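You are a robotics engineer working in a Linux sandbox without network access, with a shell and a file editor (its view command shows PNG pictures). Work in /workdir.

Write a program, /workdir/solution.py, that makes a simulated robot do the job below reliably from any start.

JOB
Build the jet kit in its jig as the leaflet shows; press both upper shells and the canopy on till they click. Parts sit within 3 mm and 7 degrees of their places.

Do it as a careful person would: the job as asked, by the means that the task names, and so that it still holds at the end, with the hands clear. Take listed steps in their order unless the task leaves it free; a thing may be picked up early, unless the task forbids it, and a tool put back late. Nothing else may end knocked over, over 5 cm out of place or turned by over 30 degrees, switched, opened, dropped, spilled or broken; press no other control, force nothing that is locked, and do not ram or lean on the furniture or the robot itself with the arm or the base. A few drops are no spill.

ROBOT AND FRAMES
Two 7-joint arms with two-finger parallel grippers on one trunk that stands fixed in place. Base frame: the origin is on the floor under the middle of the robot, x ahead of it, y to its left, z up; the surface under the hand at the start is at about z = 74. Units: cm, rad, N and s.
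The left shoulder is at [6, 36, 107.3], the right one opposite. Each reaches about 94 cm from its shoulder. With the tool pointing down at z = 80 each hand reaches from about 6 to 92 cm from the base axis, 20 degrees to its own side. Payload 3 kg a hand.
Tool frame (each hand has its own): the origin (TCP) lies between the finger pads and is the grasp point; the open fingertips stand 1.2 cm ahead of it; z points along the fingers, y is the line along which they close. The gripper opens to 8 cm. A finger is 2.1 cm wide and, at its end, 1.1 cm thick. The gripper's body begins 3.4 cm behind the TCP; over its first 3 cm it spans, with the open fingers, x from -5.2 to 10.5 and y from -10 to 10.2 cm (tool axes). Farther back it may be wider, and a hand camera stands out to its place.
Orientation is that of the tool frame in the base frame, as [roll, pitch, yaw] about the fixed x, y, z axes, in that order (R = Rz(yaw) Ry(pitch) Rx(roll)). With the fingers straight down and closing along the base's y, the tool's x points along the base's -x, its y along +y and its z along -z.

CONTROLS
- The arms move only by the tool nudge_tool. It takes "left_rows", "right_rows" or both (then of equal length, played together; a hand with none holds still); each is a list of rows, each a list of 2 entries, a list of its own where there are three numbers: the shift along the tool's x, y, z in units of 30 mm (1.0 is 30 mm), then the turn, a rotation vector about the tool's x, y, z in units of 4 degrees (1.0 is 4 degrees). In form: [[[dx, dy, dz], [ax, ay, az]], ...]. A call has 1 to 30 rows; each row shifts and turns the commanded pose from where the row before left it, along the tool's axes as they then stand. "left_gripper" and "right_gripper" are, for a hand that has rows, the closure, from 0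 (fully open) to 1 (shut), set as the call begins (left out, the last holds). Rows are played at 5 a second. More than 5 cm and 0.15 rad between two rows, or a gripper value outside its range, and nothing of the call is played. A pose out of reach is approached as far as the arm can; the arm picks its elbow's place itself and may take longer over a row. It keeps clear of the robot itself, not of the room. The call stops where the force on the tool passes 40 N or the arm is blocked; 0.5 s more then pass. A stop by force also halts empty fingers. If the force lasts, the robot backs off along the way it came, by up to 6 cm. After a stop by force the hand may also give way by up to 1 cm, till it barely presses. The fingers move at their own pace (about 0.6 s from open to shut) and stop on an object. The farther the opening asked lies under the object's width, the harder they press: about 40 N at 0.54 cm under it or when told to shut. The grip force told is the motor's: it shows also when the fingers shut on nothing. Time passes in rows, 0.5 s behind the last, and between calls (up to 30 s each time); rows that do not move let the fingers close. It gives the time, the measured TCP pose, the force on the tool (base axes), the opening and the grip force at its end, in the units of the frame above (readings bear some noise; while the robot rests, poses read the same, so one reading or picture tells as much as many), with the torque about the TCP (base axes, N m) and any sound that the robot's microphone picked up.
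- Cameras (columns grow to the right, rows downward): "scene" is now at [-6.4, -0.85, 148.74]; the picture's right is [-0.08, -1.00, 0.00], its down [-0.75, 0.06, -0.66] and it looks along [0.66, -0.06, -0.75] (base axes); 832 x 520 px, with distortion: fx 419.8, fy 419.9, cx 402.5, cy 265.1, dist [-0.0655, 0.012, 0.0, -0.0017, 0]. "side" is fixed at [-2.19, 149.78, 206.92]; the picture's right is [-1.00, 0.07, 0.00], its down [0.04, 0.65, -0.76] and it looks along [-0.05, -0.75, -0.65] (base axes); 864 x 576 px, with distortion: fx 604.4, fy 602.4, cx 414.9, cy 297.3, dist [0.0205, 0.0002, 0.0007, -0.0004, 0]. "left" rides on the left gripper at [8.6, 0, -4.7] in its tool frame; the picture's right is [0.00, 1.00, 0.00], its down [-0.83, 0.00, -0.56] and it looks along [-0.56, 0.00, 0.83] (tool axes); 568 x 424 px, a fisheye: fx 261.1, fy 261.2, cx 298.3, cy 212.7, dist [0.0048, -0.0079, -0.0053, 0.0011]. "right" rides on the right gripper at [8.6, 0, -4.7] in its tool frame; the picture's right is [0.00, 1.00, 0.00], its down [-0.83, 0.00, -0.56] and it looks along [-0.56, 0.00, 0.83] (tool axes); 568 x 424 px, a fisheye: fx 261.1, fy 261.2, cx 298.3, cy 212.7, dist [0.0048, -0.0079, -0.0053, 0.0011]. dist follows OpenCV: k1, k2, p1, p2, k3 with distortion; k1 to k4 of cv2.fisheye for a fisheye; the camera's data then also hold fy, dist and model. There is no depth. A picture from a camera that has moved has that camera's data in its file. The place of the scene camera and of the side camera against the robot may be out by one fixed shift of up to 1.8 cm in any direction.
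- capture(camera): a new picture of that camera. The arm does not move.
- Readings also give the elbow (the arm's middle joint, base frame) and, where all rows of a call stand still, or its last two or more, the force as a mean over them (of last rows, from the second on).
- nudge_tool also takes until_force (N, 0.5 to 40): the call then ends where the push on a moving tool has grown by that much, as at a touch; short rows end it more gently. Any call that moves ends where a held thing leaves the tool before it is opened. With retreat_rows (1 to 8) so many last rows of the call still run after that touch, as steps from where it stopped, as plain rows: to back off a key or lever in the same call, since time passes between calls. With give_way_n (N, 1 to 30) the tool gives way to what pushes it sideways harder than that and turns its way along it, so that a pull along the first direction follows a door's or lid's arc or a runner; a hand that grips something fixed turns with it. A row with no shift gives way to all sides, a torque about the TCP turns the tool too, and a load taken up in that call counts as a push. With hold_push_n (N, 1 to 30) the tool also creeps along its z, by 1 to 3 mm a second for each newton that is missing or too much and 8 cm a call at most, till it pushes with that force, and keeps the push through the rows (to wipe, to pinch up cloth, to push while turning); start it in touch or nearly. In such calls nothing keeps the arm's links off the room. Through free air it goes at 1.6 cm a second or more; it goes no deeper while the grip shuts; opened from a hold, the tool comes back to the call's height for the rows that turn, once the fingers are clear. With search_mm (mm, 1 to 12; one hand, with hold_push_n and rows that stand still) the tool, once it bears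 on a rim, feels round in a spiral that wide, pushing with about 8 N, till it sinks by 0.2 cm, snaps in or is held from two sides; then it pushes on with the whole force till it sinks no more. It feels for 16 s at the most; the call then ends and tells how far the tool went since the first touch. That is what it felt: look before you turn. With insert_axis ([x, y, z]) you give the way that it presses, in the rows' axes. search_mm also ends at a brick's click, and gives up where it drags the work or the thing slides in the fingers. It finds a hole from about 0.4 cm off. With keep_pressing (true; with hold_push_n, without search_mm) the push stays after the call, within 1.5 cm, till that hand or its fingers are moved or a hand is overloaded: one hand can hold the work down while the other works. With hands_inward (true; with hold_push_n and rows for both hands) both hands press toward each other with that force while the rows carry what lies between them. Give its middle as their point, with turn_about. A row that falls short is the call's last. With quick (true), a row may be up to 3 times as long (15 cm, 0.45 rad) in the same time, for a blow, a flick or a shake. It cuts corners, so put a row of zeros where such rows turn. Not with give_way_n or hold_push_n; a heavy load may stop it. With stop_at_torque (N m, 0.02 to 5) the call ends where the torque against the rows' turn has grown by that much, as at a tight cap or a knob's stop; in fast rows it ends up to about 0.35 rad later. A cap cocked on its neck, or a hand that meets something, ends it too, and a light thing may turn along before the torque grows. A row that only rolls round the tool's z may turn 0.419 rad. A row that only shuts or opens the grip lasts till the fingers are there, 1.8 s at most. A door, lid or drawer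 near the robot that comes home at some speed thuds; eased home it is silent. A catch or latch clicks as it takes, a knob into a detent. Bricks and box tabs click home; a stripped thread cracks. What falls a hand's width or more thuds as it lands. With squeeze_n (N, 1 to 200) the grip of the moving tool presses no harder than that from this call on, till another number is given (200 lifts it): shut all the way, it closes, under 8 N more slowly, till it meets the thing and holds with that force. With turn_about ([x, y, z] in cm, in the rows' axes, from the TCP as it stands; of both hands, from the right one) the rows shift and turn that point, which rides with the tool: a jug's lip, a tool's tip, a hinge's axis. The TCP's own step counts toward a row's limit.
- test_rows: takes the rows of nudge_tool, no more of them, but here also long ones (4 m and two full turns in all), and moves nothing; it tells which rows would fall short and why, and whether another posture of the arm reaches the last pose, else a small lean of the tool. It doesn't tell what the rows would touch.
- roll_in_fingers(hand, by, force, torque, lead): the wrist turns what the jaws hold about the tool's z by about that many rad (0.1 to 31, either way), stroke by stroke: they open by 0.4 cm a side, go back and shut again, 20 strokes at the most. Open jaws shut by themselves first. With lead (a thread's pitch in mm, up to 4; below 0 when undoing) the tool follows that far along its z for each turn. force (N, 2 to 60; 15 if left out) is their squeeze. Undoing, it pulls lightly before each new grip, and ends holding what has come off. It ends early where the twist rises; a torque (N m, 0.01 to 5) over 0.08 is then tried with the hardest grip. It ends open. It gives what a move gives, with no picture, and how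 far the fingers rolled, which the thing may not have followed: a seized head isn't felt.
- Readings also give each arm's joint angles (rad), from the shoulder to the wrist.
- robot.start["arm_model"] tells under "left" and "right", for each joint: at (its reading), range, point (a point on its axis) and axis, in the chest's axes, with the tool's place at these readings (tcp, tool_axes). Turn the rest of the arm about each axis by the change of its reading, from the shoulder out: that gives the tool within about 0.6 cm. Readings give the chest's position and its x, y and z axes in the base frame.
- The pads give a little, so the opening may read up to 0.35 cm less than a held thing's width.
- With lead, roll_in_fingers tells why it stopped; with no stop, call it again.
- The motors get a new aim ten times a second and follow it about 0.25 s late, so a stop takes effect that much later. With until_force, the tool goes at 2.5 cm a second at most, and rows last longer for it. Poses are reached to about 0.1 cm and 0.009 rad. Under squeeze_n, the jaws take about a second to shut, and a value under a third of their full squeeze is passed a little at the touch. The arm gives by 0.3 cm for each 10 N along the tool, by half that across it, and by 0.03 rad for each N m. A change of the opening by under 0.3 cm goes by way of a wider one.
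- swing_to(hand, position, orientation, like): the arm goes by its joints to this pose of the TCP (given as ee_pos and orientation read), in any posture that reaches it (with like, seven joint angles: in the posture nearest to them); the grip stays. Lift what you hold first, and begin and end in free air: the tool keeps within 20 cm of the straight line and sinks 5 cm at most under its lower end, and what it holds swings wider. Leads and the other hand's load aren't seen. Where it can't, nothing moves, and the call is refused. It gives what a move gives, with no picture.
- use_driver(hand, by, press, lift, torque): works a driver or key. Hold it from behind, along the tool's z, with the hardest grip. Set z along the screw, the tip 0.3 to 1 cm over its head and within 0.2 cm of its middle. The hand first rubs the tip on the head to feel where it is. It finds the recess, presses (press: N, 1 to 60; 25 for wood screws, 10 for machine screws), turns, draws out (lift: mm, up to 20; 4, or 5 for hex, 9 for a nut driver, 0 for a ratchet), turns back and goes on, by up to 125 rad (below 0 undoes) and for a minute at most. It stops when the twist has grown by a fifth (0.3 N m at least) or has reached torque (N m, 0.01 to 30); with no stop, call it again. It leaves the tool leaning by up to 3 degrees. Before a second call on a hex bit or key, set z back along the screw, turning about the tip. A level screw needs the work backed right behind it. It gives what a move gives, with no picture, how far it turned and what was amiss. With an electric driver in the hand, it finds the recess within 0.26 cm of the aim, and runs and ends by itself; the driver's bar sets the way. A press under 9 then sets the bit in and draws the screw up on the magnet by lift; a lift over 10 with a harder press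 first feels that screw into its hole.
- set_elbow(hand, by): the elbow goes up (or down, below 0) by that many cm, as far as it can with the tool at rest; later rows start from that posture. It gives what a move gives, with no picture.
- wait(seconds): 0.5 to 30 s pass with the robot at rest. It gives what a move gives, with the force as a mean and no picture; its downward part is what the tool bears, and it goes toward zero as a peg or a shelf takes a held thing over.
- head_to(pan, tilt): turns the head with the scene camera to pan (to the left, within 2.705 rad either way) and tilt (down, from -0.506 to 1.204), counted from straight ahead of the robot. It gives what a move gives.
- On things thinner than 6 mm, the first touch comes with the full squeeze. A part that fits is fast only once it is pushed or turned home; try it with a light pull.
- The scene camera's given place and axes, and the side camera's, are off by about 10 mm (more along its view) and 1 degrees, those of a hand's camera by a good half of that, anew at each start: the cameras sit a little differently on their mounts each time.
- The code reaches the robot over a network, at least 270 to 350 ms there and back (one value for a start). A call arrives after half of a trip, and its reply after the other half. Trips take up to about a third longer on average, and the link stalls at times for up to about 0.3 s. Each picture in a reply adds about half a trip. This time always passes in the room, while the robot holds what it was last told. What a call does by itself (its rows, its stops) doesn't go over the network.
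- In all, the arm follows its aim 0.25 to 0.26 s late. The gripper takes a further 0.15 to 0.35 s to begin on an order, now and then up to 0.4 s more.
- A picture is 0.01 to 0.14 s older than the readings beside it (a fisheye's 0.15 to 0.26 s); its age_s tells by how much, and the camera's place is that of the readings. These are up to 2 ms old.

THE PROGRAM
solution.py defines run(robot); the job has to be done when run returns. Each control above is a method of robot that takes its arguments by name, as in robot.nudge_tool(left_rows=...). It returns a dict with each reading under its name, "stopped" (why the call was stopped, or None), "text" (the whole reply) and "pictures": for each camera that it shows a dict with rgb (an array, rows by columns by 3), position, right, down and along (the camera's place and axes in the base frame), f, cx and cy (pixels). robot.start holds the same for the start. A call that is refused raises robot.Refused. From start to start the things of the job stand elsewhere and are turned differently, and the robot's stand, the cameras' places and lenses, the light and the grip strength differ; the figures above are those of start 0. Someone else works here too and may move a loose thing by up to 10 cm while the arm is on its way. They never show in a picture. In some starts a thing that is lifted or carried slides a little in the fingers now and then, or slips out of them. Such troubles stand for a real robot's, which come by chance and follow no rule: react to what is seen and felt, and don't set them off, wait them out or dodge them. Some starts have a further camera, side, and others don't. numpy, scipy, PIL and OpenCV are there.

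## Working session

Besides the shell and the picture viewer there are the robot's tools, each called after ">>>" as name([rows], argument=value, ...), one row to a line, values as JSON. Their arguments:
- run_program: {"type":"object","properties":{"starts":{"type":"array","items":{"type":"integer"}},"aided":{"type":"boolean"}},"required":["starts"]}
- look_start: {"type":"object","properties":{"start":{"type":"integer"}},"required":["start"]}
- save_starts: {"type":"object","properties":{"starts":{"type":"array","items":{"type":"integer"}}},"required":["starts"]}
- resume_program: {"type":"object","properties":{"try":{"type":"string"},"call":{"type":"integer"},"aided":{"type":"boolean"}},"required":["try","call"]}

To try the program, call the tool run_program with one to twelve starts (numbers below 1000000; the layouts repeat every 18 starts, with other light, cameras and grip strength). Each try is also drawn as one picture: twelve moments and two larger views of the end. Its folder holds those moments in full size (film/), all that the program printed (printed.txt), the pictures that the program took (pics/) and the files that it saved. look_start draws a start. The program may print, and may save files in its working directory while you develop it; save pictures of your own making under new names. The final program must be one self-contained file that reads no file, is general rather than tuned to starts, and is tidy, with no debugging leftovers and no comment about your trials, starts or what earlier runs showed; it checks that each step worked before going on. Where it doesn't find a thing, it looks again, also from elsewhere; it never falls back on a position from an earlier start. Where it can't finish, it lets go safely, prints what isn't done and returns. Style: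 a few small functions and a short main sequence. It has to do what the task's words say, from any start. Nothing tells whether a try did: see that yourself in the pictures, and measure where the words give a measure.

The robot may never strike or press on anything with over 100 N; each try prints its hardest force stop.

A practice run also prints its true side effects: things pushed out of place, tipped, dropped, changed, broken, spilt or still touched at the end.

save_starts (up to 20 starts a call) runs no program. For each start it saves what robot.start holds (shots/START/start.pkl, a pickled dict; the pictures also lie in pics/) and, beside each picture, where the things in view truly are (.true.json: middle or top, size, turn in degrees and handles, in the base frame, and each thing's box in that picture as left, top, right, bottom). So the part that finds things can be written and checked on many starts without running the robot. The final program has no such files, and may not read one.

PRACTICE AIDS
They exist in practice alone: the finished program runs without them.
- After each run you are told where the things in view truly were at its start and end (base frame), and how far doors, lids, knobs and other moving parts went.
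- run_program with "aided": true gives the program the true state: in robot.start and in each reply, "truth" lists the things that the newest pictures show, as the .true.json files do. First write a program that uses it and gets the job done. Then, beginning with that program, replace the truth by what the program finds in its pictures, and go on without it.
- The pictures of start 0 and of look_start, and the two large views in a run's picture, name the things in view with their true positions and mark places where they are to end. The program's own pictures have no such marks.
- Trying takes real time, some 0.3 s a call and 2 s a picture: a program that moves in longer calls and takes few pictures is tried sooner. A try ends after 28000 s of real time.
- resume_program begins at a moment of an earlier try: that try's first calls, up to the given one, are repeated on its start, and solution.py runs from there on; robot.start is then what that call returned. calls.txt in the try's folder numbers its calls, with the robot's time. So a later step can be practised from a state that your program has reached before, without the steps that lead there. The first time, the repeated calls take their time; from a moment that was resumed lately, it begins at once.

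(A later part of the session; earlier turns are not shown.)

```bash
cd /workdir && cat src/m_main.py && cat src/k_act.py
```

```text
# ---------------------------------------------------------------- making room

def move(bench, thing, plan):
    pick(bench, thing, plan)
    put_down(bench, plan.arm, plan.goal)


def shove(bench, thing):
    """Push a part that no grip can take with the shut fingers."""
    for way, tools in shoves(bench, thing):
        with suppress(NoRoom):
            arm, tool = bench.easiest(tools, 0)
            note("shove", thing.kind, way, moved(inv(bench.mat), tool[:3, 3]))
            bench.travel(arm, shifted(tool, 4 * UP), opening=0)
            arm.home_in(shifted(tool, 3 * UP))
            if not arm.feel(-3 * UP, 3, .3):
                arm.feel(SHOVE * way, 5, .3)
            thing.where = shifted(thing.where, way * max(0, (arm.tool - tool)[:3, 3] @ way - .6))
            return arm.follow(between(arm.aim, shifted(arm.aim, 4 * UP - way), 4))
    raise Trouble(f"no hand can get at the {thing.kind}")


def shift(bench, thing, step):
    """Do something for a part that cannot be fitted from where it lies; True if it was laid in an open place."""
    plan = interim_plan(bench, thing, thing.where, step)
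    note("via", thing.kind, plan)
    if plan:
        move(bench, thing, plan)
    elif can_pull(bench) and max(reach_to(bench, thing.centre), reach_to(bench, bench.place(step)[:3, 3])) > 72:
        pull_mat(bench)
    else:
        shove(bench, thing)
    return bool(plan)


def set_aside(bench, thing):
    locate(bench, thing)
    return shift(bench, thing, next(step for step in LEAFLET if step.kind == thing.kind))


def lying_under(bench, step):
    """The loose parts that lie under the place of a part that stands out from the hull."""
    outline = KDTree(moved(bench.place(step), SHAPES[step.kind].cloud)[:, :2])
    return [thing for thing in bench.loose() if thing.kind != step.kind and not bench.on_jet(thing.where, thing.shape)
            and outline.query(thing.cloud[:, :2])[0].min() < .4 and thing.cloud[:, 2].max() > bench.mat[2, 3] + DECK - .5]


def jet_is_far(bench):
    """Whether the far wing would be beyond the reach of an upright hand."""
    step = next(step for step in LEAFLET if step.kind == "starboard wing")
    spot = moved(bench.place(step) @ pose(-np.array(step.way) * (step.depth + 1)), PINCHES[step.kind][0].middle)
    return reach_to(bench, spot) > 84.5


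def reach_to(bench, point):
    return min(norm((point - arm.shoulder)[:2]) for arm in bench.arms)


def can_pull(bench):
    return not bench.pulled and not any(thing.step for thing in bench.parts if thing.kind == "spar")


def drag_mat(bench, arm, distance):
    """Slide the mat along its y axis with a hand that has a hold on it, and measure where it has got to."""
    begun = arm.tool
    arm.feel(bench.mat[:3, 1] * distance, 30, .5)
    bench.shift_mat(shifted(bench.mat, (arm.tool - begun)[:3, 3] * (1, 1, 0)))
    note("dragged", difference(begun, arm.tool), arm.force)


def pull_mat(bench):
    """Draw the mat nearer by the hull's empty spar socket, once the parts in its way lie on it."""
    swept = np.array([MAT_CORNERS[0] - (.5, MAT_PULL), (MAT_CORNERS[1, 0] + .5, MAT_CORNERS[0, 1] + MAT_PULL)])
    for thing in bench.loose():
        if not bench.rides_on_mat(thing) and within(swept, moved(inv(bench.mat), thing.cloud)).any():
            locate(bench, thing)
            plan = interim_plan(bench, thing, thing.where, next(step for step in LEAFLET if step.kind == thing.kind))
            if not plan:
                raise Trouble(f"the {thing.kind} lies in the mat's way")
            move(bench, thing, plan)
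    look_at_jet(bench, moved(bench.hull.where, SPAR_SOCKET), 13)
    arm = grasp_hull(bench, bench.hull.where, SPAR_SOCKET, SPAR_SOCKET_WIDTH)
    drag_mat(bench, arm, -MAT_PULL)
    release_hull(arm)
    look_at_jet(bench, moved(bench.hull.where, SPAR_SOCKET), 22)
    bench.pulled = norm((bench.mat - bench.table)[:3, 3]) > .7 * MAT_PULL


def push_mat_back(bench):
    """Slide the mat toward where it lay, with two fingertips against its near edge; True if it is there already."""
    distance = -moved(inv(bench.table), bench.mat[:3, 3])[1]
    if distance < 1:
        return True
    beside = (5, MAT_CORNERS[0, 1] - 2.2, FINGERTIP + .35 - MAT_THICKNESS)
    arm, tool = bench.easiest([bench.mat @ pose(beside, turn(x=5) @ turn(z=yaw) @ FINGERS_DOWN) for yaw in (-90, 90)], FULL_OPENING)
    bench.travel(arm, shifted(tool, 6 * UP), opening=FULL_OPENING)
    if not arm.feel(-6 * UP, 4, .5) and arm.feel(2 * bench.mat[:3, 1], 3):
        drag_mat(bench, arm, distance)
    arm.glide(shifted(arm.aim, -1.5 * bench.mat[:3, 1]), 1)
    arm.glide(shifted(arm.aim, 7 * UP), 2)
    look_at_jet(bench, moved(bench.hull.where, SPAR_SOCKET), 24)
    return False


# ---------------------------------------------------------------- the job

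def persist(bench, tries, action, *arguments):
    """Repeat an action till it reports success, and recover from each mishap; False if it never does."""
    for _ in range(tries):
        try:
            if action(bench, *arguments):
                return True
        except Lost:
            raise
        except (Trouble, ValueError, bench.robot.Refused) as trouble:
            print(f"Trying again, as {trouble}.")
            recover(bench)
    return False


def attempt(bench, thing, step):
    """One move toward fitting a part; True once it is seen to sit in its place."""
    if bench.doubt is not None:
        point, bench.doubt = bench.doubt, None
        review(bench, point)
    press_latches(bench)
    if step.kind == "tailplane" and can_pull(bench) and jet_is_far(bench):
        pull_mat(bench)
    if not all(set_aside(bench, other) for other in lying_under(bench, step)):
        return False
    if step.host == "spar":
        sight_spar(bench, step)
    locate(bench, thing)
    if is_home(bench, step, thing.where):
        return True
    plan = fitting_plan(bench, thing, thing.where, step)
    if not plan:
        shift(bench, thing, step)
        return False
    note("plan", plan)
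    pick(bench, thing, plan)
    insert(bench, plan, step)
    return inspect(bench, thing, step)


def fit(bench, step):
    """Fit the part of a step; of like parts, the one that lies nearest to its place."""
    if bench.is_done(step):
        return
    spare = [thing for thing in bench.parts if thing.kind == step.kind and not thing.step]
    thing = min(spare, key=lambda thing: np.inf if thing.where is None else norm(thing.centre - bench.place(step)[:3, 3]))
    if not persist(bench, 10, attempt, thing, step):
        raise Trouble(f"the {step.kind} could not be fitted")
    thing.step = step
    for arm in bench.arms:
        arm.mishaps.clear()


def audit(bench, steps):
    """Look over the jet and count the parts of some steps that no longer sit right as loose; True if all do."""
    pictures = [picture for x in (-6, 13) for picture in look_at_jet(bench, moved(bench.hull.where, (x, 0, 4)), 16)]
    shaken = [thing for thing in bench.parts
              if thing.step in steps and not thing.step.clicks and not seen_home(bench, thing, thing.step, pictures)]
    for thing in shaken:
        print(f"The {thing.kind} needs a closer look.")
        thing.step = None
    return not shaken


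def build(bench, steps):
    for _ in range(2):
        for step in steps:
            fit(bench, step)
        persist(bench, 3, press_latches)
        if audit(bench, steps):
            return
    for step in steps:
        fit(bench, step)


def run(robot):
    bench = Bench(robot)
    try:
        if not persist(bench, 3, survey):
            raise Trouble("the bench could not be made out")
        build(bench, INSIDE)
        build(bench, OUTSIDE)
        print("The jet is built.")
    except Trouble as trouble:
        missing = [thing.kind for thing in bench.parts if not thing.step]
        print(f"Stopped, as {trouble}. Not fitted: {', '.join(missing) or 'nothing'}.")
    with suppress(Trouble):
        if not persist(bench, 5, push_mat_back):
            print("The mat is not quite back in its place.")
        for arm in bench.arms:
            bench.park(arm)


# ---------------------------------------------------------------- handling parts

def widest_opening(bench, thing, tool, width, plays):
    """The widest of some openings for which the fingers have room."""
    cloud = bench.obstacles(thing)
    rooms = [bench.room(tool, hand_boxes(width, width + play), cloud, .35) for play in plays]
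    play = next((play for play, room in zip(plays, rooms) if room > max(rooms[-1] - .03, .02)), plays[-1])
    return min(width + play, FULL_OPENING)


def grasp(bench, thing, plan):
    """Bring the open fingers round a thing and close them on it."""
    arm, width, tool = plan.arm, plan.grip.width, plan.start @ plan.grip.tool
    opening = widest_opening(bench, thing, tool, width, (2, 1.5, 1.1, LEAST_PLAY))
    depth = FINGERTIP - moved(inv(tool), thing.cloud[norm(thing.cloud - tool[:3, 3], axis=1) < 4])[:, 2].min() + .5
    bench.travel(arm, tool @ pose((0, 0, -depth - 1.5)), opening=opening)
    arm.home_in(tool @ pose((0, 0, -depth)))
    if arm.feel(tool[:3, 2] * depth, 5, .3) and (tool - arm.tool)[:3, 3] @ tool[:3, 2] > .25:
        raise Trouble(f"the fingers met something on their way round the {thing.kind}")
    if not arm.stopped:
        arm.home_in(tool)
    arm.set_fingers(0, squeeze_n=SQUEEZE)
    note("gap", thing.kind, round(arm.gap - width, 2), arm.force, difference(tool, arm.tool))
    if not max(width - (1 if thing.kind == "canopy" else .5), .12) < arm.gap < width + .3:
        arm.set_fingers(opening)
        raise Trouble(f"the fingers did not close on the {thing.kind}")


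def pick(bench, thing, plan):
    """Take a part up."""
    arm = plan.arm
    grasp(bench, thing, plan)
    error = difference(plan.start @ plan.grip.tool, arm.tool) * (1, 0, 1, 0, 1, 0)
    arm.load, arm.held, arm.plan, arm.imprint = thing, inv(plan.grip.tool @ twist(error)), plan, None
    take_imprint(bench, arm)
    offset = (plan.goal - plan.start)[:3, 3]
    if arm.feel(plan.stroke + offset if norm(offset) < norm(plan.stroke) else 3 * UP, 10, .5) or not still_holds(arm):
        raise Trouble(f"the {thing.kind} did not come up")


def still_holds(arm):
    return arm.gap > max(arm.plan.grip.width - 1.1, .4 * arm.plan.grip.width)


def release(bench, arm):
    """Open the fingers as far as there is room, and draw the hand clear."""
    thing, width = arm.load, arm.gap
    thing.where, arm.load = arm.tool @ arm.held, None
    opening = widest_opening(bench, thing, arm.tool, width + .1, (1.4, .9, .6, .35))
    if opening < width + .5:
        arm.play([STILL] * 8, opening, give_way_n=1)
        arm.aim = arm.tool
    else:
        arm.set_fingers(opening)
    raised = shifted(arm.aim, 1.2 * UP)
    arm.follow(between(arm.aim, raised, 3) + between(raised, raised @ pose((0, 0, -3)), 3))


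def put_down(bench, arm, goal):
    """Carry the held part to a pose, lower it till it touches, and let it go."""
    bench.travel(arm, shifted(goal, 1.8 * UP) @ inv(arm.held))
    arm.home_in(shifted(goal, .8 * UP) @ inv(arm.held))
    if not arm.feel(-1.6 * UP, 2, .12):
        raise Trouble(f"the {arm.load.kind} found nothing to stand on")
    release(bench, arm)


def rub(arm, centre, way, size, heading, force=4):
    """Press along a way and rub in a loop beside a point, so that a part that stands on a rim slips in."""
    axis, off = way @ arm.tool[:3, :3], moved(inv(arm.tool), centre)
    first = Rotation.from_rotvec(heading * axis).apply(unit(np.cross(axis, (.6, .8, 0) if abs(axis[2]) > .5 else (0, 0, 1))))
    turns = np.linspace(0, np.pi, 11)[1:, None]
    arm.lean(way, force, off - axis * (off @ axis) + size * (np.sin(2 * turns) * first + np.sin(turns) * np.cross(axis, first)))


def ease_in(arm, step, place, size):
    """Feel the held part into its place; a shell or the canopy is pressed till it clicks. True once it is home."""
    way, goal, heard = place[:3, :3] @ step.way, place @ inv(arm.held), len(arm.sounds)
    stride, beyond = (.12, .5) if step.way[2] else (.06, .25)

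    def short():
        return (goal - arm.tool)[:3, 3] @ way

    def pushed_home():
        arm.feel(way * max(short() + beyond, stride), 3, stride)
        note("touch", step.kind, difference(place, arm.tool @ arm.held), arm.force)
        if step.clicks and short() < .33 and "snap" not in arm.sounds[heard:]:
            arm.feel(way * .9, 12, .1)
            note("press", step.kind, difference(place, arm.tool @ arm.held), arm.force)
        if not still_holds(arm):
            raise Trouble(f"the {step.kind} slipped out of the fingers")
        return "snap" in arm.sounds[heard:] and short() < .33 if step.clicks else short() < min(.15, .45 * step.depth)

    def settled_home():
        arm.lean(way, 4, np.zeros((7, 3)), give_way_n=1)
        note("settle", difference(place, arm.tool @ arm.held), arm.force)
        return pushed_home()

    arm.home_in(shifted(goal, -way * (step.depth + .3)), arm.load.shape.radius)
    for count, heading in enumerate(np.radians((0, 180, 90, 270)) + 9 * size):
        if pushed_home() or settled_home():
            return True
        if step.way[2] or short() > step.depth - .8:
            rub(arm, goal[:3, 3], way, size + .03 * (count + 1), heading)
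            note("rub", difference(place, arm.tool @ arm.held), arm.force)
    return pushed_home() or settled_home()


def insert(bench, plan, step):
    """Carry the held part to its place, put it in and let go; if it will not go in, the place is measured anew."""
    arm = plan.arm
    bench.travel(arm, shifted(plan.goal, plan.stroke + .5 * UP) @ inv(arm.held))
    for count, size in enumerate((.1, .2)):
        picture = arm.picture()
        track_held(arm, picture)
        if count:
            before = bench.place(step)
            measure_fitted(bench, bench.host(step), [picture], .15)
            note("host", difference(before, bench.place(step)))
        if ease_in(arm, step, bench.place(step), size):
            return release(bench, arm)
        arm.glide(shifted(arm.aim, unit(plan.stroke) * norm(plan.stroke + (plan.goal - arm.tool @ arm.held)[:3, 3])), .4)
    raise Trouble(f"the {step.kind} does not go in")


def press(bench, thing, size):
    """Press a shell or the canopy down with shut fingers, rubbing in a loop of some size."""
    above = thing.where @ pose(PRESS_POINTS[thing.kind]) @ pose((0, 0, FINGERTIP + 1))
    arm, tool = bench.easiest([above @ pose(axes=turn(z=yaw) @ FINGERS_DOWN) for yaw in range(0, 360, 90)], 0)
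    bench.travel(arm, tool, opening=0)
    arm.home_in(tool)
    arm.feel(-1.6 * UP, 10, .08)
    note("pressed", thing.kind, difference(tool, arm.tool), bench.sounds)
    if size:
        rub(arm, tool[:3, 3], -UP, size, 0, 8)
    arm.glide(shifted(arm.aim, 3 * UP), 1)


def press_latches(bench):
    """Press the fitted shells and the canopy in turn till each pop that was heard is made good by a snap."""
    things = sorted((thing for thing in bench.parts if thing.step and thing.step.clicks), key=lambda thing: thing.kind == "canopy")
    for size, thing in itertools.product((0, .12, .25), things):
        if not bench.unlatched():
            return True
        press(bench, thing, size)
    if bench.unlatched():
        print("A shell or the canopy was not heard to click in again.")
        bench.sounds += ["snap"] * bench.unlatched()
    return True


def grasp_hull(bench, where, point, width):
    """Grip the hull from above at one of its points; gives the arm."""
    arm, tool = bench.easiest([where @ pose(point, turn(z=yaw) @ FINGERS_DOWN) for yaw in (0, 180)], width + LEAST_PLAY)
    grasp(bench, bench.hull, Plan(arm, Grip(inv(where) @ tool, width, 0), where, where, UP))
    return arm


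def release_hull(arm):
    arm.set_fingers(arm.gap + 1.5)
    arm.glide(shifted(arm.aim, 3.5 * UP), 1)


def reseat_hull(bench, where):
    """Take a hull that has ridden up on the jig by its nose and set it back in."""
    print("The hull has ridden up on the jig.")
    bench.carry_jet(where)
    arm = grasp_hull(bench, where, HULL_NOSE, HULL_NOSE_WIDTH)
    seated = bench.mat @ inv(where) @ arm.tool
    for target in (shifted(seated, UP * (arm.tool - seated)[2, 3]), seated):
        arm.glide(target, .15, until_force=6)
    release_hull(arm)
    bench.carry_jet(bench.mat)


def put_back(bench, arm):
    """Lay the held part down where it came from or, if that was on the jet, in an open place."""
    thing, start = arm.load, arm.plan.start
    places = open_places(bench, thing, arm.plan.goal, rests(thing.kind)[0]) if bench.on_jet(start, thing.shape) else [start]
    boxes, cloud = hand_boxes(arm.gap, arm.gap + .4), bench.obstacles(thing)
    tools = [place @ inv(arm.held) for place in places]
    put_down(bench, arm, next((place for place, tool, strain in zip(places, tools, arm.postures(tools)[1])
                               if strain < np.inf and bench.room(tool, boxes, cloud, .3) > .05), start))


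def recover(bench):
    """After a mishap: put back what a hand still holds, note where a lost part fell, and take the hands away."""
    for arm in bench.arms:
        arm.play([STILL] * 2)
        low = arm.tool[2, 3] < bench.mat[2, 3] + 12
        if low or arm.load:
            bench.doubt = arm.tool[:3, 3] * (1, 1, 0) + bench.mat[2, 3] * UP
            arm.mishaps.append(arm.tool)
        if arm.load and arm.imprint and still_holds(arm):
            try:
                put_back(bench, arm)
            except Trouble as trouble:
                print(f"Letting go here: {trouble}.")
                arm.feel(-12 * UP, 3, .3)
        if arm.load:
            thing, arm.load = arm.load, None
            thing.where = arm.tool @ arm.held
            if not bench.on_jet(thing.where, thing.shape):
                thing.where = shifted(thing.where, UP * (bench.ground(thing.centre) - thing.cloud[:, 2].min()))
        if low:
            arm.set_fingers(min(arm.gap + .8, FULL_OPENING))
            arm.glide(arm.aim @ pose((0, 0, -4)), 1)
        bench.park(arm)
```

>>> run_program(starts=[91,92,94,95,99,100,103,104], aided=false)

```text
start 91: the program ran to its end; ended at 2175 s after 1044 calls; force stops 0; side effects: none; picture: runs/035_start91/film.png
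truly, at the start (base frame, cm): nose ballast middle [67.8, -6.4, 75.7], turned 107.0 degrees; cockpit tub middle [73.5, 38.5, 76.0], turned -64.0 degrees; ejection seat middle [73.6, 33.2, 76.5], turned 176.0 degrees; ejection seat middle [80.2, -13.4, 76.5], turned -169.0 degrees; air intake middle [64.5, 34.7, 76.1], turned -15.0 degrees; jet engine middle [64.5, -1.2, 76.0], turned -180.0 degrees; exhaust nozzle middle [63.0, -19.1, 76.1], turned 18.0 degrees; port kit wing middle [82.8, -21.0, 76.7], turned -90.0 degrees; tail fin middle [62.5, -31.9, 77.9], turned -90.0 degrees; air intake middle [64.9, 14.8, 76.1], turned 73.0 degrees; jet engine middle [64.5, -11.0, 76.0], turned -180.0 degrees; exhaust nozzle middle [63.0, -24.9, 76.1], turned 18.0 degrees; starboard kit wing middle [81.7, -31.0, 76.7], turned -90.0 degrees; tail fin middle [67.3, -31.9, 77.9], turned -90.0 degrees; spar carrier middle [89.9, 32.0, 76.2], turned -70.0 degrees; tailplane middle [88.0, 48.1, 75.3], turned -145.0 degrees
truly, at the end (base frame, cm): nose ballast middle [75.5, 18.7, 78.3], turned -90.0 degrees; cockpit tub middle [75.5, 14.1, 78.6], turned -90.0 degrees; ejection seat middle [75.5, 15.5, 79.5], turned -90.0 degrees; ejection seat middle [75.5, 12.6, 79.5], turned -90.0 degrees; air intake middle [72.4, 12.5, 78.7], turned -90.0 degrees; jet engine middle [77.3, -0.8, 78.6], turned 179.0 degrees; exhaust nozzle middle [77.2, -10.1, 78.7], turned 180.0 degrees; port kit wing middle [65.3, 3.6, 78.4], turned -90.0 degrees; tail fin middle [73.0, -6.1, 83.3], turned -89.0 degrees; air intake middle [78.6, 12.5, 78.7], turned -90.0 degrees; jet engine middle [73.9, -0.9, 78.6], turned 136.0 degrees; exhaust nozzle middle [73.8, -10.3, 78.7], turned 0.0 degrees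; starboard kit wing middle [85.6, 3.6, 78.4], turned -91.0 degrees; tail fin middle [78.0, -6.0, 83.3], turned -89.0 degrees; spar carrier middle [75.5, 4.7, 78.8], turned -90.0 degrees; tailplane middle [75.5, -8.0, 78.5], turned -90.0 degrees
Trying again, as the ballast does not sit in the fingers as it should.
The jet is built.

start 92: the program ran to its end; ended at 1977 s after 968 calls; force stops 0; side effects: none; picture: runs/035_start92/film.png
truly, at the start (base frame, cm): nose ballast middle [76.5, 4.6, 75.7], turned 39.0 degrees; cockpit tub middle [42.1, 6.5, 75.0], turned 90.0 degrees; ejection seat middle [53.6, -23.9, 76.5], turned -44.0 degrees; ejection seat middle [75.4, -2.1, 76.5], turned -4.0 degrees; air intake middle [49.3, 35.4, 75.1], turned -16.0 degrees; jet engine middle [49.5, -16.2, 76.0], turned -180.0 degrees; exhaust nozzle middle [48.0, -34.1, 76.1], turned 18.0 degrees; port kit wing middle [67.8, -36.0, 76.7], turned -90.0 degrees; tail fin middle [47.5, -46.9, 77.9], turned -90.0 degrees; air intake middle [63.1, 20.0, 76.1], turned 62.0 degrees; jet engine middle [49.5, -26.0, 76.0], turned -180.0 degrees; exhaust nozzle middle [48.0, -39.9, 76.1], turned 18.0 degrees; starboard kit wing middle [66.7, -46.0, 76.7], turned -90.0 degrees; tail fin middle [52.3, -46.9, 77.9], turned -90.0 degrees; spar carrier middle [72.0, 17.6, 76.2], turned -26.0 degrees; tailplane middle [70.0, 34.2, 75.0], turned -82.0 degrees
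truly, at the end (base frame, cm): nose ballast middle [60.5, 3.7, 78.3], turned 90.0 degrees; cockpit tub middle [60.5, -0.9, 78.6], turned -90.0 degrees; ejection seat middle [60.5, -2.4, 79.5], turned -90.0 degrees; ejection seat middle [60.5, 0.4, 79.5], turned -90.0 degrees; air intake middle [57.4, -2.6, 78.7], turned -90.0 degrees; exhaust nozzle middle [62.2, -25.2, 78.7], turned 180.0 degrees; port kit wing middle [50.5, -11.4, 78.4], turned -90.0 degrees; tail fin middle [57.9, -21.1, 83.3], turned -90.0 degrees; air intake middle [63.6, -2.5, 78.7], turned -90.0 degrees; jet engine middle [58.9, -15.9, 78.6], turned 180.0 degrees; exhaust nozzle middle [58.8, -25.4, 78.7], turned 1.0 degrees; starboard kit wing middle [70.5, -11.4, 78.4], turned -90.0 degrees; tail fin middle [63.1, -21.1, 83.3], turned -90.0 degrees; spar carrier middle [60.5, -10.3, 78.8], turned -90.0 degrees; tailplane middle [60.5, -23.0, 78.5], turned -90.0 degrees; nose cone middle [60.5, 8.1, 78.2], turned 87.0 degrees
The jet is built.

start 94: the program ran to its end; ended at 2006 s after 962 calls; force stops 0; side effects: none; picture: runs/035_start94/film.png
truly, at the start (base frame, cm): nose ballast middle [40.7, 21.3, 75.7], turned -57.0 degrees; cockpit tub middle [38.8, 11.5, 76.0], turned -29.0 degrees; ejection seat middle [43.2, 39.6, 76.5], turned 37.0 degrees; ejection seat middle [54.7, 42.1, 76.5], turned 144.0 degrees; air intake middle [46.9, 20.9, 76.1], turned -33.0 degrees; jet engine middle [44.5, 3.8, 76.0], turned -180.0 degrees; exhaust nozzle middle [43.0, -14.1, 76.1], turned 18.0 degrees; port kit wing middle [62.8, -16.0, 76.7], turned -90.0 degrees; tail fin middle [42.5, -26.9, 77.9], turned -90.0 degrees; air intake middle [48.3, 36.2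, 76.1], turned 33.0 degrees; jet engine middle [44.5, -6.0, 76.0], turned -180.0 degrees; exhaust nozzle middle [43.0, -19.9, 76.1], turned 18.0 degrees; starboard kit wing middle [61.7, -26.0, 76.7], turned -90.0 degrees; tail fin middle [47.3, -26.9, 77.9], turned -90.0 degrees; spar carrier middle [74.1, 36.0, 75.7], turned -75.0 degrees; tailplane middle [60.7, 58.0, 74.9], turned 133.0 degrees
truly, at the end (base frame, cm): nose ballast middle [55.6, 23.7, 78.3], turned -90.0 degrees; cockpit tub middle [55.6, 19.1, 78.6], turned -90.0 degrees; ejection seat middle [55.6, 17.5, 79.5], turned -90.0 degrees; ejection seat middle [55.5, 20.3, 79.5], turned -90.0 degrees; air intake middle [58.6, 17.5, 78.7], turned -90.0 degrees; jet engine middle [57.4, 4.1, 78.6], turned 180.0 degrees; exhaust nozzle middle [57.3, -5.2, 78.7], turned 0.0 degrees; port kit wing middle [45.5, 8.7, 78.4], turned -90.0 degrees; tail fin middle [53.0, -1.1, 83.3], turned -90.0 degrees; air intake middle [52.5, 17.4, 78.7], turned -90.0 degrees; jet engine middle [54.0, 4.1, 78.6], turned 180.0 degrees; exhaust nozzle middle [53.9, -5.3, 78.7], turned 1.0 degrees; starboard kit wing middle [65.6, 8.5, 78.4], turned -90.0 degrees; tail fin middle [58.4, -1.1, 83.3], turned -90.0 degrees; spar carrier middle [55.6, 9.7, 78.8], turned -91.0 degrees; tailplane middle [55.6, -3.1, 78.5], turned -90.0 degrees
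Trying again, as the fingers did not close on the ballast.
The jet is built.

start 95: the program ran to its end; ended at 3077 s after 1480 calls; force stops 0; side effects: none; picture: runs/035_start95/film.png
truly, at the start (base frame, cm): nose ballast middle [75.4, 8.3, 75.7], turned -8.0 degrees; cockpit tub middle [54.8, 34.3, 76.0], turned -99.0 degrees; ejection seat middle [58.4, -23.3, 76.5], turned -68.0 degrees; ejection seat middle [44.0, -8.0, 76.5], turned 66.0 degrees; air intake middle [62.5, 20.2, 76.1], turned 179.0 degrees; jet engine middle [49.5, -6.2, 76.0], turned 180.0 degrees; exhaust nozzle middle [48.0, -24.1, 76.1], turned 18.0 degrees; port kit wing middle [67.8, -26.0, 76.7], turned -90.0 degrees; tail fin middle [47.5, -37.0, 77.9], turned -90.0 degrees; air intake middle [46.7, 6.3, 76.1], turned 125.0 degrees; jet engine middle [49.5, -16.0, 76.0], turned 180.0 degrees; exhaust nozzle middle [48.0, -29.9, 76.1], turned 18.0 degrees; starboard kit wing middle [66.7, -36.0, 76.7], turned -90.0 degrees; tail fin middle [52.3, -37.0, 77.9], turned -90.0 degrees; spar carrier middle [74.0, 29.8, 76.2], turned 107.0 degrees; tailplane middle [72.0, 47.6, 74.9], turned 49.0 degrees
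truly, at the end (base frame, cm): nose ballast middle [60.5, 13.7, 78.3], turned 90.0 degrees; cockpit tub middle [60.5, 9.1, 78.6], turned -90.0 degrees; ejection seat middle [60.4, 7.6, 79.5], turned -90.0 degrees; ejection seat middle [60.5, 10.4, 79.5], turned -90.0 degrees; air intake middle [63.6, 7.4, 78.7], turned -90.0 degrees; jet engine middle [62.3, -5.9, 78.6], turned 180.0 degrees; exhaust nozzle middle [62.2, -15.2, 78.7], turned 0.0 degrees; port kit wing middle [68.1, -25.8, 76.7], turned -89.0 degrees; tail fin middle [58.0, -11.1, 83.3], turned -91.0 degrees; air intake middle [57.4, 7.4, 78.7], turned -90.0 degrees; jet engine middle [58.7, -5.9, 78.6], turned 0.0 degrees; exhaust nozzle middle [58.8, -15.4, 78.7], turned 5.0 degrees; starboard kit wing middle [70.6, -1.4, 78.3], turned -90.0 degrees; tail fin middle [63.2, -11.1, 83.3], turned -91.0 degrees; spar carrier middle [60.5, -0.3, 78.8], turned 90.0 degrees; tailplane middle [60.5, -13.0, 78.5], turned -90.0 degrees
Trying again, as the fingers did not close on the tub.
Trying again, as the ballast does not sit in the fingers as it should.
Trying again, as the engine did not come up.
Trying again, as the left hand did not get through.
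Trying again, as the fin does not go in.
Trying again, as the port wing did not come up.
Trying again, as no hand can get at the port wing.
Trying again, as no hand can get at the port wing.
Trying again, as no hand can get at the port wing.
Trying again, as no hand can get at the port wing.
Trying again, as no hand can get at the port wing.
Trying again, as no hand can get at the port wing.
Trying again, as no hand can get at the port wing.
Trying again, as no hand can get at the port wing.
Trying again, as no hand can get at the port wing.
Stopped, as the port wing could not be fitted. Not fitted: port wing.

start 99: the program ran to its end; ended at 2180 s after 1039 calls; force stops 0; side effects: none; picture: runs/035_start99/film.png
truly, at the start (base frame, cm): nose ballast middle [69.0, 22.9, 75.7], turned -145.0 degrees; cockpit tub middle [65.8, 2.1, 76.0], turned -170.0 degrees; ejection seat middle [78.9, 17.2, 76.5], turned 28.0 degrees; ejection seat middle [63.2, -2.5, 76.5], turned -141.0 degrees; air intake middle [73.5, 40.0, 74.7], turned -10.0 degrees; jet engine middle [64.5, -11.2, 76.0], turned -180.0 degrees; exhaust nozzle middle [63.0, -29.1, 76.1], turned 18.0 degrees; port kit wing middle [82.8, -31.0, 76.7], turned -90.0 degrees; tail fin middle [62.5, -41.9, 77.9], turned -90.0 degrees; air intake middle [83.0, 12.7, 76.1], turned 77.0 degrees; jet engine middle [64.5, -21.0, 76.0], turned -180.0 degrees; exhaust nozzle middle [63.0, -34.9, 76.1], turned 18.0 degrees; starboard kit wing middle [81.7, -41.0, 76.7], turned -90.0 degrees; tail fin middle [67.3, -41.9, 77.9], turned -90.0 degrees; spar carrier middle [82.7, 22.0, 76.2], turned -90.0 degrees; tailplane middle [89.1, 39.1, 75.4], turned 39.0 degrees
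truly, at the end (base frame, cm): nose ballast middle [74.9, 8.6, 78.3], turned 91.0 degrees; cockpit tub middle [75.0, 3.9, 78.6], turned -89.0 degrees; ejection seat middle [75.0, 5.2, 79.5], turned -89.0 degrees; ejection seat middle [75.0, 2.5, 79.5], turned -89.0 degrees; air intake middle [72.0, 2.2, 78.7], turned -89.0 degrees; jet engine middle [77.0, -11.0, 78.6], turned -179.0 degrees; exhaust nozzle middle [77.1, -20.3, 78.7], turned 1.0 degrees; port kit wing middle [65.1, -6.6, 78.4], turned -89.0 degrees; tail fin middle [72.8, -16.3, 83.3], turned -89.0 degrees; air intake middle [78.1, 2.4, 78.7], turned -89.0 degrees; jet engine middle [73.6, -11.0, 78.6], turned -179.0 degrees; exhaust nozzle middle [73.7, -20.5, 78.7], turned 1.0 degrees; starboard kit wing middle [85.2, -6.4, 78.4], turned -90.0 degrees; tail fin middle [78.2, -16.2, 83.3], turned -89.0 degrees; spar carrier middle [75.2, -5.4, 78.8], turned -90.0 degrees; tailplane middle [75.3, -18.1, 78.5], turned -89.0 degrees
The jet is built.

start 100: the program ran to its end; ended at 2513 s after 1166 calls; force stops 0; side effects: none; picture: runs/035_start100/film.png
truly, at the start (base frame, cm): nose ballast middle [30.7, -8.2, 75.7], turned -143.0 degrees; cockpit tub middle [26.4, 13.0, 75.0], turned -90.0 degrees; ejection seat middle [38.4, 32.1, 76.5], turned -107.0 degrees; ejection seat middle [47.6, -13.3, 76.5], turned -91.0 degrees; air intake middle [55.0, 19.6, 76.1], turned 2.0 degrees; jet engine middle [34.5, -1.2, 76.0], turned 180.0 degrees; exhaust nozzle middle [33.0, -19.1, 76.1], turned 18.0 degrees; port kit wing middle [52.8, -21.0, 76.7], turned -90.0 degrees; tail fin middle [32.5, -32.0, 77.9], turned -90.0 degrees; air intake middle [36.4,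 11.1, 76.1], turned 130.0 degrees; jet engine middle [34.5, -11.0, 76.0], turned 180.0 degrees; exhaust nozzle middle [33.0, -24.9, 76.1], turned 18.0 degrees; starboard kit wing middle [51.7, -31.0, 76.7], turned -90.0 degrees; tail fin middle [37.3, -32.0, 77.9], turned -90.0 degrees; spar carrier middle [53.3, 33.1, 76.2], turned -104.0 degrees; tailplane middle [51.7, 42.0, 75.9], turned -90.0 degrees
truly, at the end (base frame, cm): nose ballast middle [45.5, 18.8, 78.3], turned -89.0 degrees; cockpit tub middle [45.6, 14.2, 78.6], turned -90.0 degrees; ejection seat middle [45.6, 15.5, 79.5], turned -90.0 degrees; ejection seat middle [45.6, 12.7, 79.5], turned -90.0 degrees; air intake middle [48.7, 12.6, 78.7], turned -90.0 degrees; jet engine middle [47.5, -0.7, 78.6], turned 178.0 degrees; exhaust nozzle middle [47.5, -10.2, 78.7], turned 176.0 degrees; port kit wing middle [35.6, 3.6, 78.4], turned -89.0 degrees; tail fin middle [43.1, -6.0, 83.3], turned -89.0 degrees; air intake middle [42.5, 12.5, 78.7], turned -89.0 degrees; jet engine middle [44.1, -0.8, 78.6], turned 2.0 degrees; exhaust nozzle middle [44.1, -10.4, 78.7], turned 20.0 degrees; starboard kit wing middle [55.7, 3.8, 78.4], turned -90.0 degrees; tail fin middle [48.3, -6.0, 83.3], turned -89.0 degrees; spar carrier middle [45.6, 4.8, 78.8], turned -89.0 degrees; tailplane middle [45.8, -7.9, 78.5], turned -90.0 degrees
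Trying again, as the fingers met something on their way round the nozzle.
The nozzle needs a closer look.
Trying again, as the fingers met something on their way round the nozzle.
Trying again, as the fingers met something on their way round the nozzle.
Trying again, as the fingers met something on their way round the nozzle.
Trying again, as no hand can get at the nozzle.
Trying again, as no hand can get at the nozzle.
Trying again, as no hand can get at the nozzle.
Trying again, as no hand can get at the nozzle.
Trying again, as no hand can get at the nozzle.
Trying again, as no hand can get at the nozzle.
Trying again, as no hand can get at the nozzle.
Stopped, as the nozzle could not be fitted. Not fitted: nozzle.

start 103: the program ran to its end; ended at 2546 s after 1168 calls; force stops 0; side effects: none; picture: runs/035_start103/film.png
truly, at the start (base frame, cm): nose ballast middle [31.4, 0.2, 75.7], turned 9.0 degrees; cockpit tub middle [29.3, 16.7, 76.0], turned 165.0 degrees; ejection seat middle [27.4, -0.1, 75.5], turned -78.0 degrees; ejection seat middle [58.4, 33.3, 76.5], turned -170.0 degrees; air intake middle [52.5, 30.3, 76.1], turned 2.0 degrees; jet engine middle [34.5, 3.8, 76.0], turned 180.0 degrees; exhaust nozzle middle [33.0, -14.1, 76.1], turned 18.0 degrees; port kit wing middle [52.8, -16.0, 76.7], turned -90.0 degrees; tail fin middle [32.5, -27.0, 77.9], turned -90.0 degrees; air intake middle [46.0, 42.6, 76.1], turned 107.0 degrees; jet engine middle [34.5, -6.0, 76.0], turned 180.0 degrees; exhaust nozzle middle [33.0, -19.9, 76.1], turned 18.0 degrees; starboard kit wing middle [51.7, -26.0, 76.7], turned -90.0 degrees; tail fin middle [37.3, -27.0, 77.9], turned -90.0 degrees; spar carrier middle [52.7,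 37.0, 76.2], turned -90.0 degrees; tailplane middle [51.6, 55.8, 75.1], turned 1.0 degrees
truly, at the end (base frame, cm): nose ballast middle [45.6, 23.5, 78.3], turned 90.0 degrees; cockpit tub middle [45.7, 18.9, 78.6], turned -90.0 degrees; ejection seat middle [45.6, 17.4, 79.5], turned -90.0 degrees; ejection seat middle [45.6, 20.2, 79.5], turned -90.0 degrees; air intake middle [48.7, 17.3, 78.7], turned -90.0 degrees; jet engine middle [47.4, 3.9, 78.6], turned 180.0 degrees; exhaust nozzle middle [47.3, -5.4, 78.7], turned 180.0 degrees; port kit wing middle [35.6, 8.4, 78.3], turned -90.0 degrees; tail fin middle [43.0, -1.3, 83.3], turned -90.0 degrees; air intake middle [42.5, 17.3, 78.7], turned -90.0 degrees; jet engine middle [44.0, 4.0, 78.6], turned 180.0 degrees; exhaust nozzle middle [43.9, -5.4, 78.7], turned 1.0 degrees; starboard kit wing middle [55.8, 9.0, 75.4], turned -90.0 degrees; tail fin middle [48.0, -1.3, 83.3], turned -90.0 degrees; spar carrier middle [45.6, 9.5, 78.8], turned -90.0 degrees; tailplane middle [45.6, -3.2, 78.5], turned -90.0 degrees
Trying again, as the left hand did not get through.
The starboard wing needs a closer look.
Stopped, as the starboard wing could not be fitted. Not fitted: starboard wing.

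start 104: the program ran to its end; ended at 2289 s after 1075 calls; force stops 0; side effects: none; picture: runs/035_start104/film.png
truly, at the start (base frame, cm): nose ballast middle [62.8, 4.5, 75.7], turned -76.0 degrees; cockpit tub middle [63.0, 17.2, 76.0], turned 47.0 degrees; ejection seat middle [56.2, -2.5, 75.5], turned 32.0 degrees; ejection seat middle [72.5, -25.0, 76.5], turned 2.0 degrees; air intake middle [70.1, 31.8, 76.1], turned 179.0 degrees; jet engine middle [64.5, -1.2, 76.0], turned 180.0 degrees; exhaust nozzle middle [63.0, -19.1, 76.1], turned 18.0 degrees; port kit wing middle [82.8, -21.0, 76.7], turned -90.0 degrees; tail fin middle [62.5, -32.0, 77.9], turned -90.0 degrees; air intake middle [89.6, 14.7, 76.1], turned 134.0 degrees; jet engine middle [64.5, -11.0, 76.0], turned 180.0 degrees; exhaust nozzle middle [63.0, -24.9, 76.1], turned 18.0 degrees; starboard kit wing middle [81.7, -31.0, 76.7], turned -90.0 degrees; tail fin middle [67.3, -32.0, 77.9], turned -90.0 degrees; spar carrier middle [81.1, 26.7, 76.2], turned 81.0 degrees; tailplane middle [82.8, 52.1, 75.0], turned -17.0 degrees
truly, at the end (base frame, cm): nose ballast middle [75.0, 18.5, 78.3], turned -90.0 degrees; cockpit tub middle [75.0, 14.0, 78.6], turned -90.0 degrees; ejection seat middle [75.0, 15.2, 79.5], turned -90.0 degrees; ejection seat middle [75.0, 12.5, 79.5], turned -90.0 degrees; air intake middle [71.9, 12.3, 78.7], turned -90.0 degrees; jet engine middle [76.6, -1.0, 78.6], turned 0.0 degrees; exhaust nozzle middle [76.7, -10.3, 78.7], turned 0.0 degrees; port kit wing middle [64.9, 3.6, 78.4], turned -90.0 degrees; tail fin middle [72.5, -6.3, 83.3], turned -90.0 degrees; air intake middle [78.1, 12.3, 78.7], turned -90.0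 degrees; jet engine middle [73.4, -1.0, 78.6], turned 180.0 degrees; exhaust nozzle middle [73.3, -10.4, 78.7], turned 0.0 degrees; starboard kit wing middle [85.0, 3.4, 78.4], turned -91.0 degrees; tail fin middle [77.5, -6.2, 83.3], turned -89.0 degrees; spar carrier middle [75.0, 4.6, 78.8], turned 90.0 degrees; tailplane middle [75.0, -8.1, 78.5], turned -90.0 degrees
Trying again, as the ballast does not sit in the fingers as it should.
Trying again, as the ballast does not sit in the fingers as it should.
Trying again, as the intake does not sit in the fingers as it should.
The jet is built.
```

```bash
cd /workdir && cat lg && ./lg 035_start103 700 2000 | cut -c1-210
```

```text
#!/bin/bash
# lg run from to
for d in runs/$1*; do f=$d/notes.txt; [ -f $f ] || f=$d/printed.txt
awk -v a=${2:-0} -v b=${3:-99999} '$1 ~ /^[0-9]+$/ {n=$1} n>=a && n<=b' $f | grep -v -E "${4:-misfit|^[0-9]+ (close|found)|located $|inhand $}" | cut -c1-125; done
705 sits nozzle q0.45 q0.40 [0.03 0.01 0.03|-2.2 6.2 -0.1]
705 => OK nozzle  cpu223 real1396
705 --- 16 nozzle
711 via nozzle left w2.6 tcp[1.29 0.41 0.9 ] lean6/6 c5.6 from[ 33.6 -12.5   1.1]
720 gap nozzle -0.02 (0.2 -0.2 0.7) [0.02 -0.01 0.00|-0.1 -0.1 0.4]
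721 held nozzle 0.68 0.55 [0.01 0.01 0.01|0.0 0.1 0.1]
736 plan left w2.3 tcp[1.8  0.   0.67] lean42/42 c4.3 from[33.9 -4.3  1.1]
743 gap nozzle -0.17 (-0.3 0.0 1.0) [-0.04 -0.03 0.00|-0.1 -0.0 -0.3]
744 held nozzle 0.58 0.71 [-0.02 0.04 0.02|0.0 -0.1 -0.2]
747 track nozzle 68 q0.58 q0.59 [-0.01 0.00 0.02|-0.0 0.9 -0.3]
753 touch nozzle [0.37 0.03 -0.04|0.0 -0.2 0.4] (-0.1 -0.7 2.3)
754 settle [0.25 0.01 0.03|0.0 -0.3 0.1] (-0.5 -3.7 -1.2)
755 touch nozzle [0.22 0.02 0.05|0.2 -0.3 0.0] (-0.2 -1.0 0.7)
756 touch nozzle [0.23 0.05 0.01|0.3 -0.3 0.0] (-0.9 -0.6 2.6)
757 settle [0.19 0.03 0.03|0.2 -0.4 -0.2] (0.8 -4.6 -0.3)
758 touch nozzle [0.21 0.01 0.02|0.2 -0.3 0.0] (0.5 -1.4 0.4)
759 touch nozzle [0.20 0.03 0.02|0.3 -0.4 -0.1] (0.4 -1.1 1.1)
760 settle [0.17 0.06 0.04|-0.0 -0.2 -0.4] (1.0 -4.1 -0.3)
761 touch nozzle [0.17 0.06 0.05|0.1 -0.3 -0.7] (0.2 -2.0 0.2)
762 touch nozzle [0.20 0.08 0.08|-0.2 -0.2 -0.2] (-0.6 -1.5 0.1)
763 settle [0.18 0.04 0.07|-0.3 -0.3 -0.5] (-0.9 -3.5 0.6)
764 touch nozzle [0.16 0.06 0.08|-0.1 -0.3 -0.5] (-0.6 0.1 2.7)
765 touch nozzle [0.16 0.05 0.09|-0.1 -0.3 -0.5] (0.5 -0.4 0.5)
766 settle [0.11 0.05 0.10|-0.2 -0.4 -0.7] (1.0 -5.1 0.3)
767 touch nozzle [0.11 0.05 0.10|-0.1 -0.3 -0.6] (0.6 -1.8 0.0)
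775 sits nozzle q0.31 q0.33 [0.08 -0.03 -0.08|-2.2 -0.2 1.3]
775 => OK nozzle  cpu299 real1707
775 --- 17 nose cone
783 plan right w3.4 tcp[-1.5  0.   0.7] lean0/0 c1.2 from[-15.6 -13.    1.7]
792 gap nose cone -0.13 (-0.9 0.4 -0.6) [0.00 0.01 -0.01|-0.1 -0.1 0.1]
793 held nose cone 0.57 0.63 [0.05 -0.08 0.01|0.1 -0.2 -0.1]
796 track nose cone 84 q0.63 q0.62 [-0.02 0.00 -0.02|-0.0 0.2 -0.0]
803 touch nose cone [-0.03 -0.03 -0.03|-0.1 -0.0 0.4] (-0.7 1.1 -0.3)
813 sits nose cone q0.56 q0.57 [0.03 0.00 -0.14|-1.5 -0.1 0.4]
813 => OK nose cone  cpu305 real1794
813 --- 18 starboard wing
819 spar [-0.01 0.03 0.00|0.6 0.0 0.4] [-0.05 -0.01 -0.05|0.6 -0.0 -0.1]
827 plan left w6.3 tcp[1.58 4.23 0.8 ] lean0/1 c1.2 from[39.7  0.5  1.7]
838 gap starboard wing -0.08 (-0.7 -1.0 0.1) [-0.02 -0.01 0.02|0.2 -0.1 -0.1]
839 held starboard wing 0.79 0.83 [0.02 0.01 0.06|-0.3 -0.1 -0.3]
842 track starboard wing 141 q0.75 q0.00 
848 touch starboard wing [0.00 3.17 0.04|-0.1 -0.1 0.2] (-0.3 -1.1 -0.3)
849 settle [0.01 2.35 -0.02|-0.1 -0.1 0.1] (0.7 0.0 -0.2)
850 touch starboard wing [0.02 1.17 0.06|-0.1 -0.1 0.2] (0.6 -0.5 -0.2)
851 touch starboard wing [-0.00 0.05 0.08|0.1 -0.2 0.3] (0.6 -3.2 0.8)
859 sits starboard wing q0.73 q0.73 [0.06 0.03 0.00|-2.7 0.3 0.5]
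859 => OK starboard wing  cpu312 real1886
859 --- 19 port wing
865 spar [-0.04 -0.04 0.00|-1.8 0.0 0.1] [-0.02 -0.02 -0.05|-1.2 -0.0 0.2]
871 plan right w6.3 tcp[ 1.58 -4.23  0.8 ] lean0/1 c1.3 from[29.8 13.   1.7]
883 gap port wing -0.15 (-0.1 -0.4 -0.3) [-0.03 0.01 0.00|0.0 0.2 -0.0]
884 held port wing 0.73 0.88 [-0.06 0.02 0.04|-0.0 -0.1 -0.2]
887 track port wing 132 q0.10 q0.28 [-0.11 0.36 0.17|1.6 0.8 0.2]
893 touch port wing [-0.17 -1.63 -0.07|0.1 0.3 0.1] (-0.4 -0.1 -0.1)
894 settle [-0.17 -1.49 -0.13|-0.0 0.2 0.1] (-3.6 -0.1 0.5)
895 touch port wing [-0.18 -1.16 -0.15|-0.2 0.2 0.3] (-2.0 0.4 0.5)
896 touch port wing [-0.18 -1.12 -0.10|-0.2 0.2 0.3] (-1.0 -0.7 0.5)
897 settle [-0.17 -1.06 -0.12|-0.2 0.2 0.4] (-3.8 -1.5 -0.2)
898 touch port wing [-0.18 -1.06 -0.13|-0.2 0.2 0.3] (-1.1 -0.9 0.1)
899 touch port wing [-0.18 -1.03 -0.07|-0.2 0.2 0.3] (-0.7 0.1 0.7)
900 settle [-0.17 -0.95 -0.13|-0.2 0.1 0.4] (-4.8 -1.6 1.1)
901 touch port wing [-0.17 -0.94 -0.14|-0.1 0.2 0.3] (-1.2 0.0 0.3)
902 touch port wing [-0.17 -0.94 -0.12|-0.1 0.2 0.3] (-1.0 -0.3 0.7)
903 settle [-0.19 -0.86 -0.12|-0.2 0.1 0.4] (-2.7 -0.7 0.6)
904 touch port wing [-0.16 -0.79 -0.11|-0.1 0.2 0.3] (-1.3 -0.5 -0.6)
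905 touch port wing [-0.16 -0.76 -0.12|-0.1 0.2 0.3] (0.2 -0.1 0.1)
906 settle [-0.17 -0.66 -0.09|-0.2 0.1 0.4] (-3.4 -1.3 0.0)
907 touch port wing [-0.17 -0.66 -0.13|-0.1 0.2 0.4] (-1.6 0.1 0.3)
909 track port wing 132 q0.22 q0.35 [-0.01 -0.02 0.09|1.0 -0.1 -0.2]
909 host [-0.21 -0.08 -0.00|0.0 0.0 -0.3]
914 touch port wing [-0.02 -2.77 -0.04|-0.0 -0.3 0.2] (0.8 -1.3 -0.3)
915 settle [0.05 -1.89 -0.02|-0.1 -0.2 0.2] (-0.8 -1.6 0.6)
916 touch port wing [0.04 -1.50 -0.05|-0.1 -0.2 0.3] (-0.4 -0.9 -0.1)
917 touch port wing [0.04 -1.45 -0.06|-0.0 -0.3 0.3] (0.0 -1.5 0.7)
918 settle [0.07 -1.06 -0.02|-0.2 -0.2 0.4] (-3.0 -1.9 -0.4)
919 touch port wing [0.08 -0.44 -0.16|-0.3 -0.3 0.6] (-1.0 -1.8 0.5)
920 touch port wing [0.10 -0.41 -0.13|-0.4 -0.4 0.6] (-0.8 0.4 1.1)
921 settle [0.09 -0.34 -0.08|-0.2 -0.4 0.6] (-2.5 -1.2 0.7)
922 touch port wing [0.10 -0.25 -0.10|-0.3 -0.5 0.6] (-1.4 0.8 -0.2)
923 touch port wing [0.11 -0.21 -0.07|-0.3 -0.5 0.6] (-1.2 0.0 -0.4)
924 settle [0.11 -0.13 -0.09|-0.4 -0.5 0.7] (-5.1 -0.4 1.9)
925 touch port wing [0.11 -0.15 -0.11|-0.4 -0.5 0.7] (-1.4 0.2 0.6)
933 sits port wing q0.75 q0.76 [0.30 0.05 0.02|2.6 0.1 -1.8]
933 => OK port wing  cpu320 real2062
945 sits fin q0.37 q0.33 [-0.12 -0.07 0.06|4.0 -0.9 -1.3]
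945 sits fin q0.30 q0.30 [-0.18 0.03 -0.04|4.2 -0.7 -1.1]
945 sits nozzle q0.47 q0.49 [0.01 0.13 0.01|1.1 1.9 -1.5]
945 sits nozzle q0.50 q0.52 [0.10 -0.03 -0.17|0.4 -2.0 1.2]
945 sits nose cone q0.59 q0.61 [0.03 -0.01 -0.12|0.0 -1.7 0.5]
945 sits starboard wing q0.83 q0.84 [0.40 0.25 0.23|-0.3 -0.2 -0.5]
945 sits port wing q0.83 q0.83 [0.30 0.04 0.04|3.1 -0.5 -1.8]
945 !! The starboard wing needs a closer look.
945 --- 18 starboard wing
951 spar [-0.00 -0.01 0.00|-0.5 0.0 -0.0] [-0.19 -0.24 -0.05|-1.7 -0.0 -0.0]
957 plan left w6.2 tcp[1.77 4.25 0.7 ] lean7/8 c1.1 from[5.3 4.4 3.6]
970 gap starboard wing -0.14 (0.0 0.1 -0.5) [0.04 0.04 -0.07|0.2 0.2 0.2]
971 held starboard wing 0.56 0.93 [-0.01 -0.01 0.04|0.2 0.7 0.3]
974 track starboard wing 125 q0.48 q0.65 [-0.03 -0.03 0.04|-0.8 -0.2 0.1]
978 touch starboard wing [0.02 3.88 -0.10|0.0 -0.2 -0.0] (1.3 -0.8 -0.1)
979 settle [0.01 3.86 -0.06|0.1 -0.2 -0.0] (3.3 -0.3 -0.6)
980 touch starboard wing [0.03 3.82 -0.05|0.0 -0.2 0.1] (-0.1 -0.3 -0.3)
981 rub [-0.11 3.66 -0.12|0.1 -0.3 -0.1] (3.0 0.1 -0.1)
983 touch starboard wing [-0.11 -0.02 -0.26|0.0 -0.2 0.1] (1.4 0.3 -1.1)
991 sits starboard wing q0.11 q0.14 [0.03 -0.63 1.26|-10.5 -0.1 2.0]
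991 => NOT starboard wing  cpu334 real2207
997 spar [-0.00 0.00 0.00|0.0 -0.0 -0.0] [-0.16 -0.20 -0.06|-1.7 -0.0 -0.0]
1003 via starboard wing None
1003 shove starboard wing (-0.9 0.3 0.0) (9.7 17.9 1.5)
1015 spar [0.06 0.04 0.00|1.0 0.0 -0.1] [-0.02 -0.19 -0.05|-0.7 -0.0 -0.2]
1021 via starboard wing None
1021 shove starboard wing (-0.9 0.3 0.0) (9.7 17.9 1.5)
1035 spar [0.08 0.08 0.00|2.0 0.0 -0.6] [0.09 -0.11 -0.05|1.3 -0.0 -0.7]
1041 via starboard wing None
1041 shove starboard wing (-0.9 0.3 0.0) (9.7 17.9 1.5)
1055 spar [0.02 0.04 -0.00|0.0 0.0 0.1] [0.18 -0.06 -0.05|1.4 -0.0 -0.5]
1061 via starboard wing None
1061 shove starboard wing (-0.9 0.3 0.0) (9.7 17.9 1.5)
1075 spar [0.02 0.03 -0.00|0.1 0.0 0.2] [0.19 -0.04 -0.05|1.5 -0.0 -0.3]
1081 via starboard wing None
1081 shove starboard wing (-0.9 0.3 0.0) (9.7 17.9 1.5)
1095 spar [0.01 0.01 -0.00|-0.1 0.0 0.1] [0.21 -0.04 -0.05|1.3 -0.0 -0.2]
1101 via starboard wing None
1101 shove starboard wing (-0.9 0.3 0.0) (9.7 17.9 1.5)
1115 spar [0.00 0.01 -0.00|0.1 0.0 0.0] [0.21 -0.03 -0.05|1.5 -0.0 0.1]
1121 via starboard wing None
1121 shove starboard wing (-0.9 0.3 0.0) (9.7 17.9 1.5)
1135 spar [0.01 0.00 0.00|-0.0 0.0 0.0] [0.23 -0.03 -0.05|1.4 -0.0 0.1]
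1141 via starboard wing None
1141 shove starboard wing (-0.9 0.3 0.0) (9.7 17.9 1.5)
1152 spar [-0.01 0.01 -0.00|0.3 0.0 0.0] [0.23 -0.04 -0.06|1.7 -0.0 0.3]
1158 via starboard wing None
1158 shove starboard wing (-0.9 0.3 0.0) (9.7 17.9 1.5)
1166 !! Stopped, as the starboard wing could not be fitted. Not fitted: starboard wing.
1168 end rss442 pics279 cpu502 real2650
```

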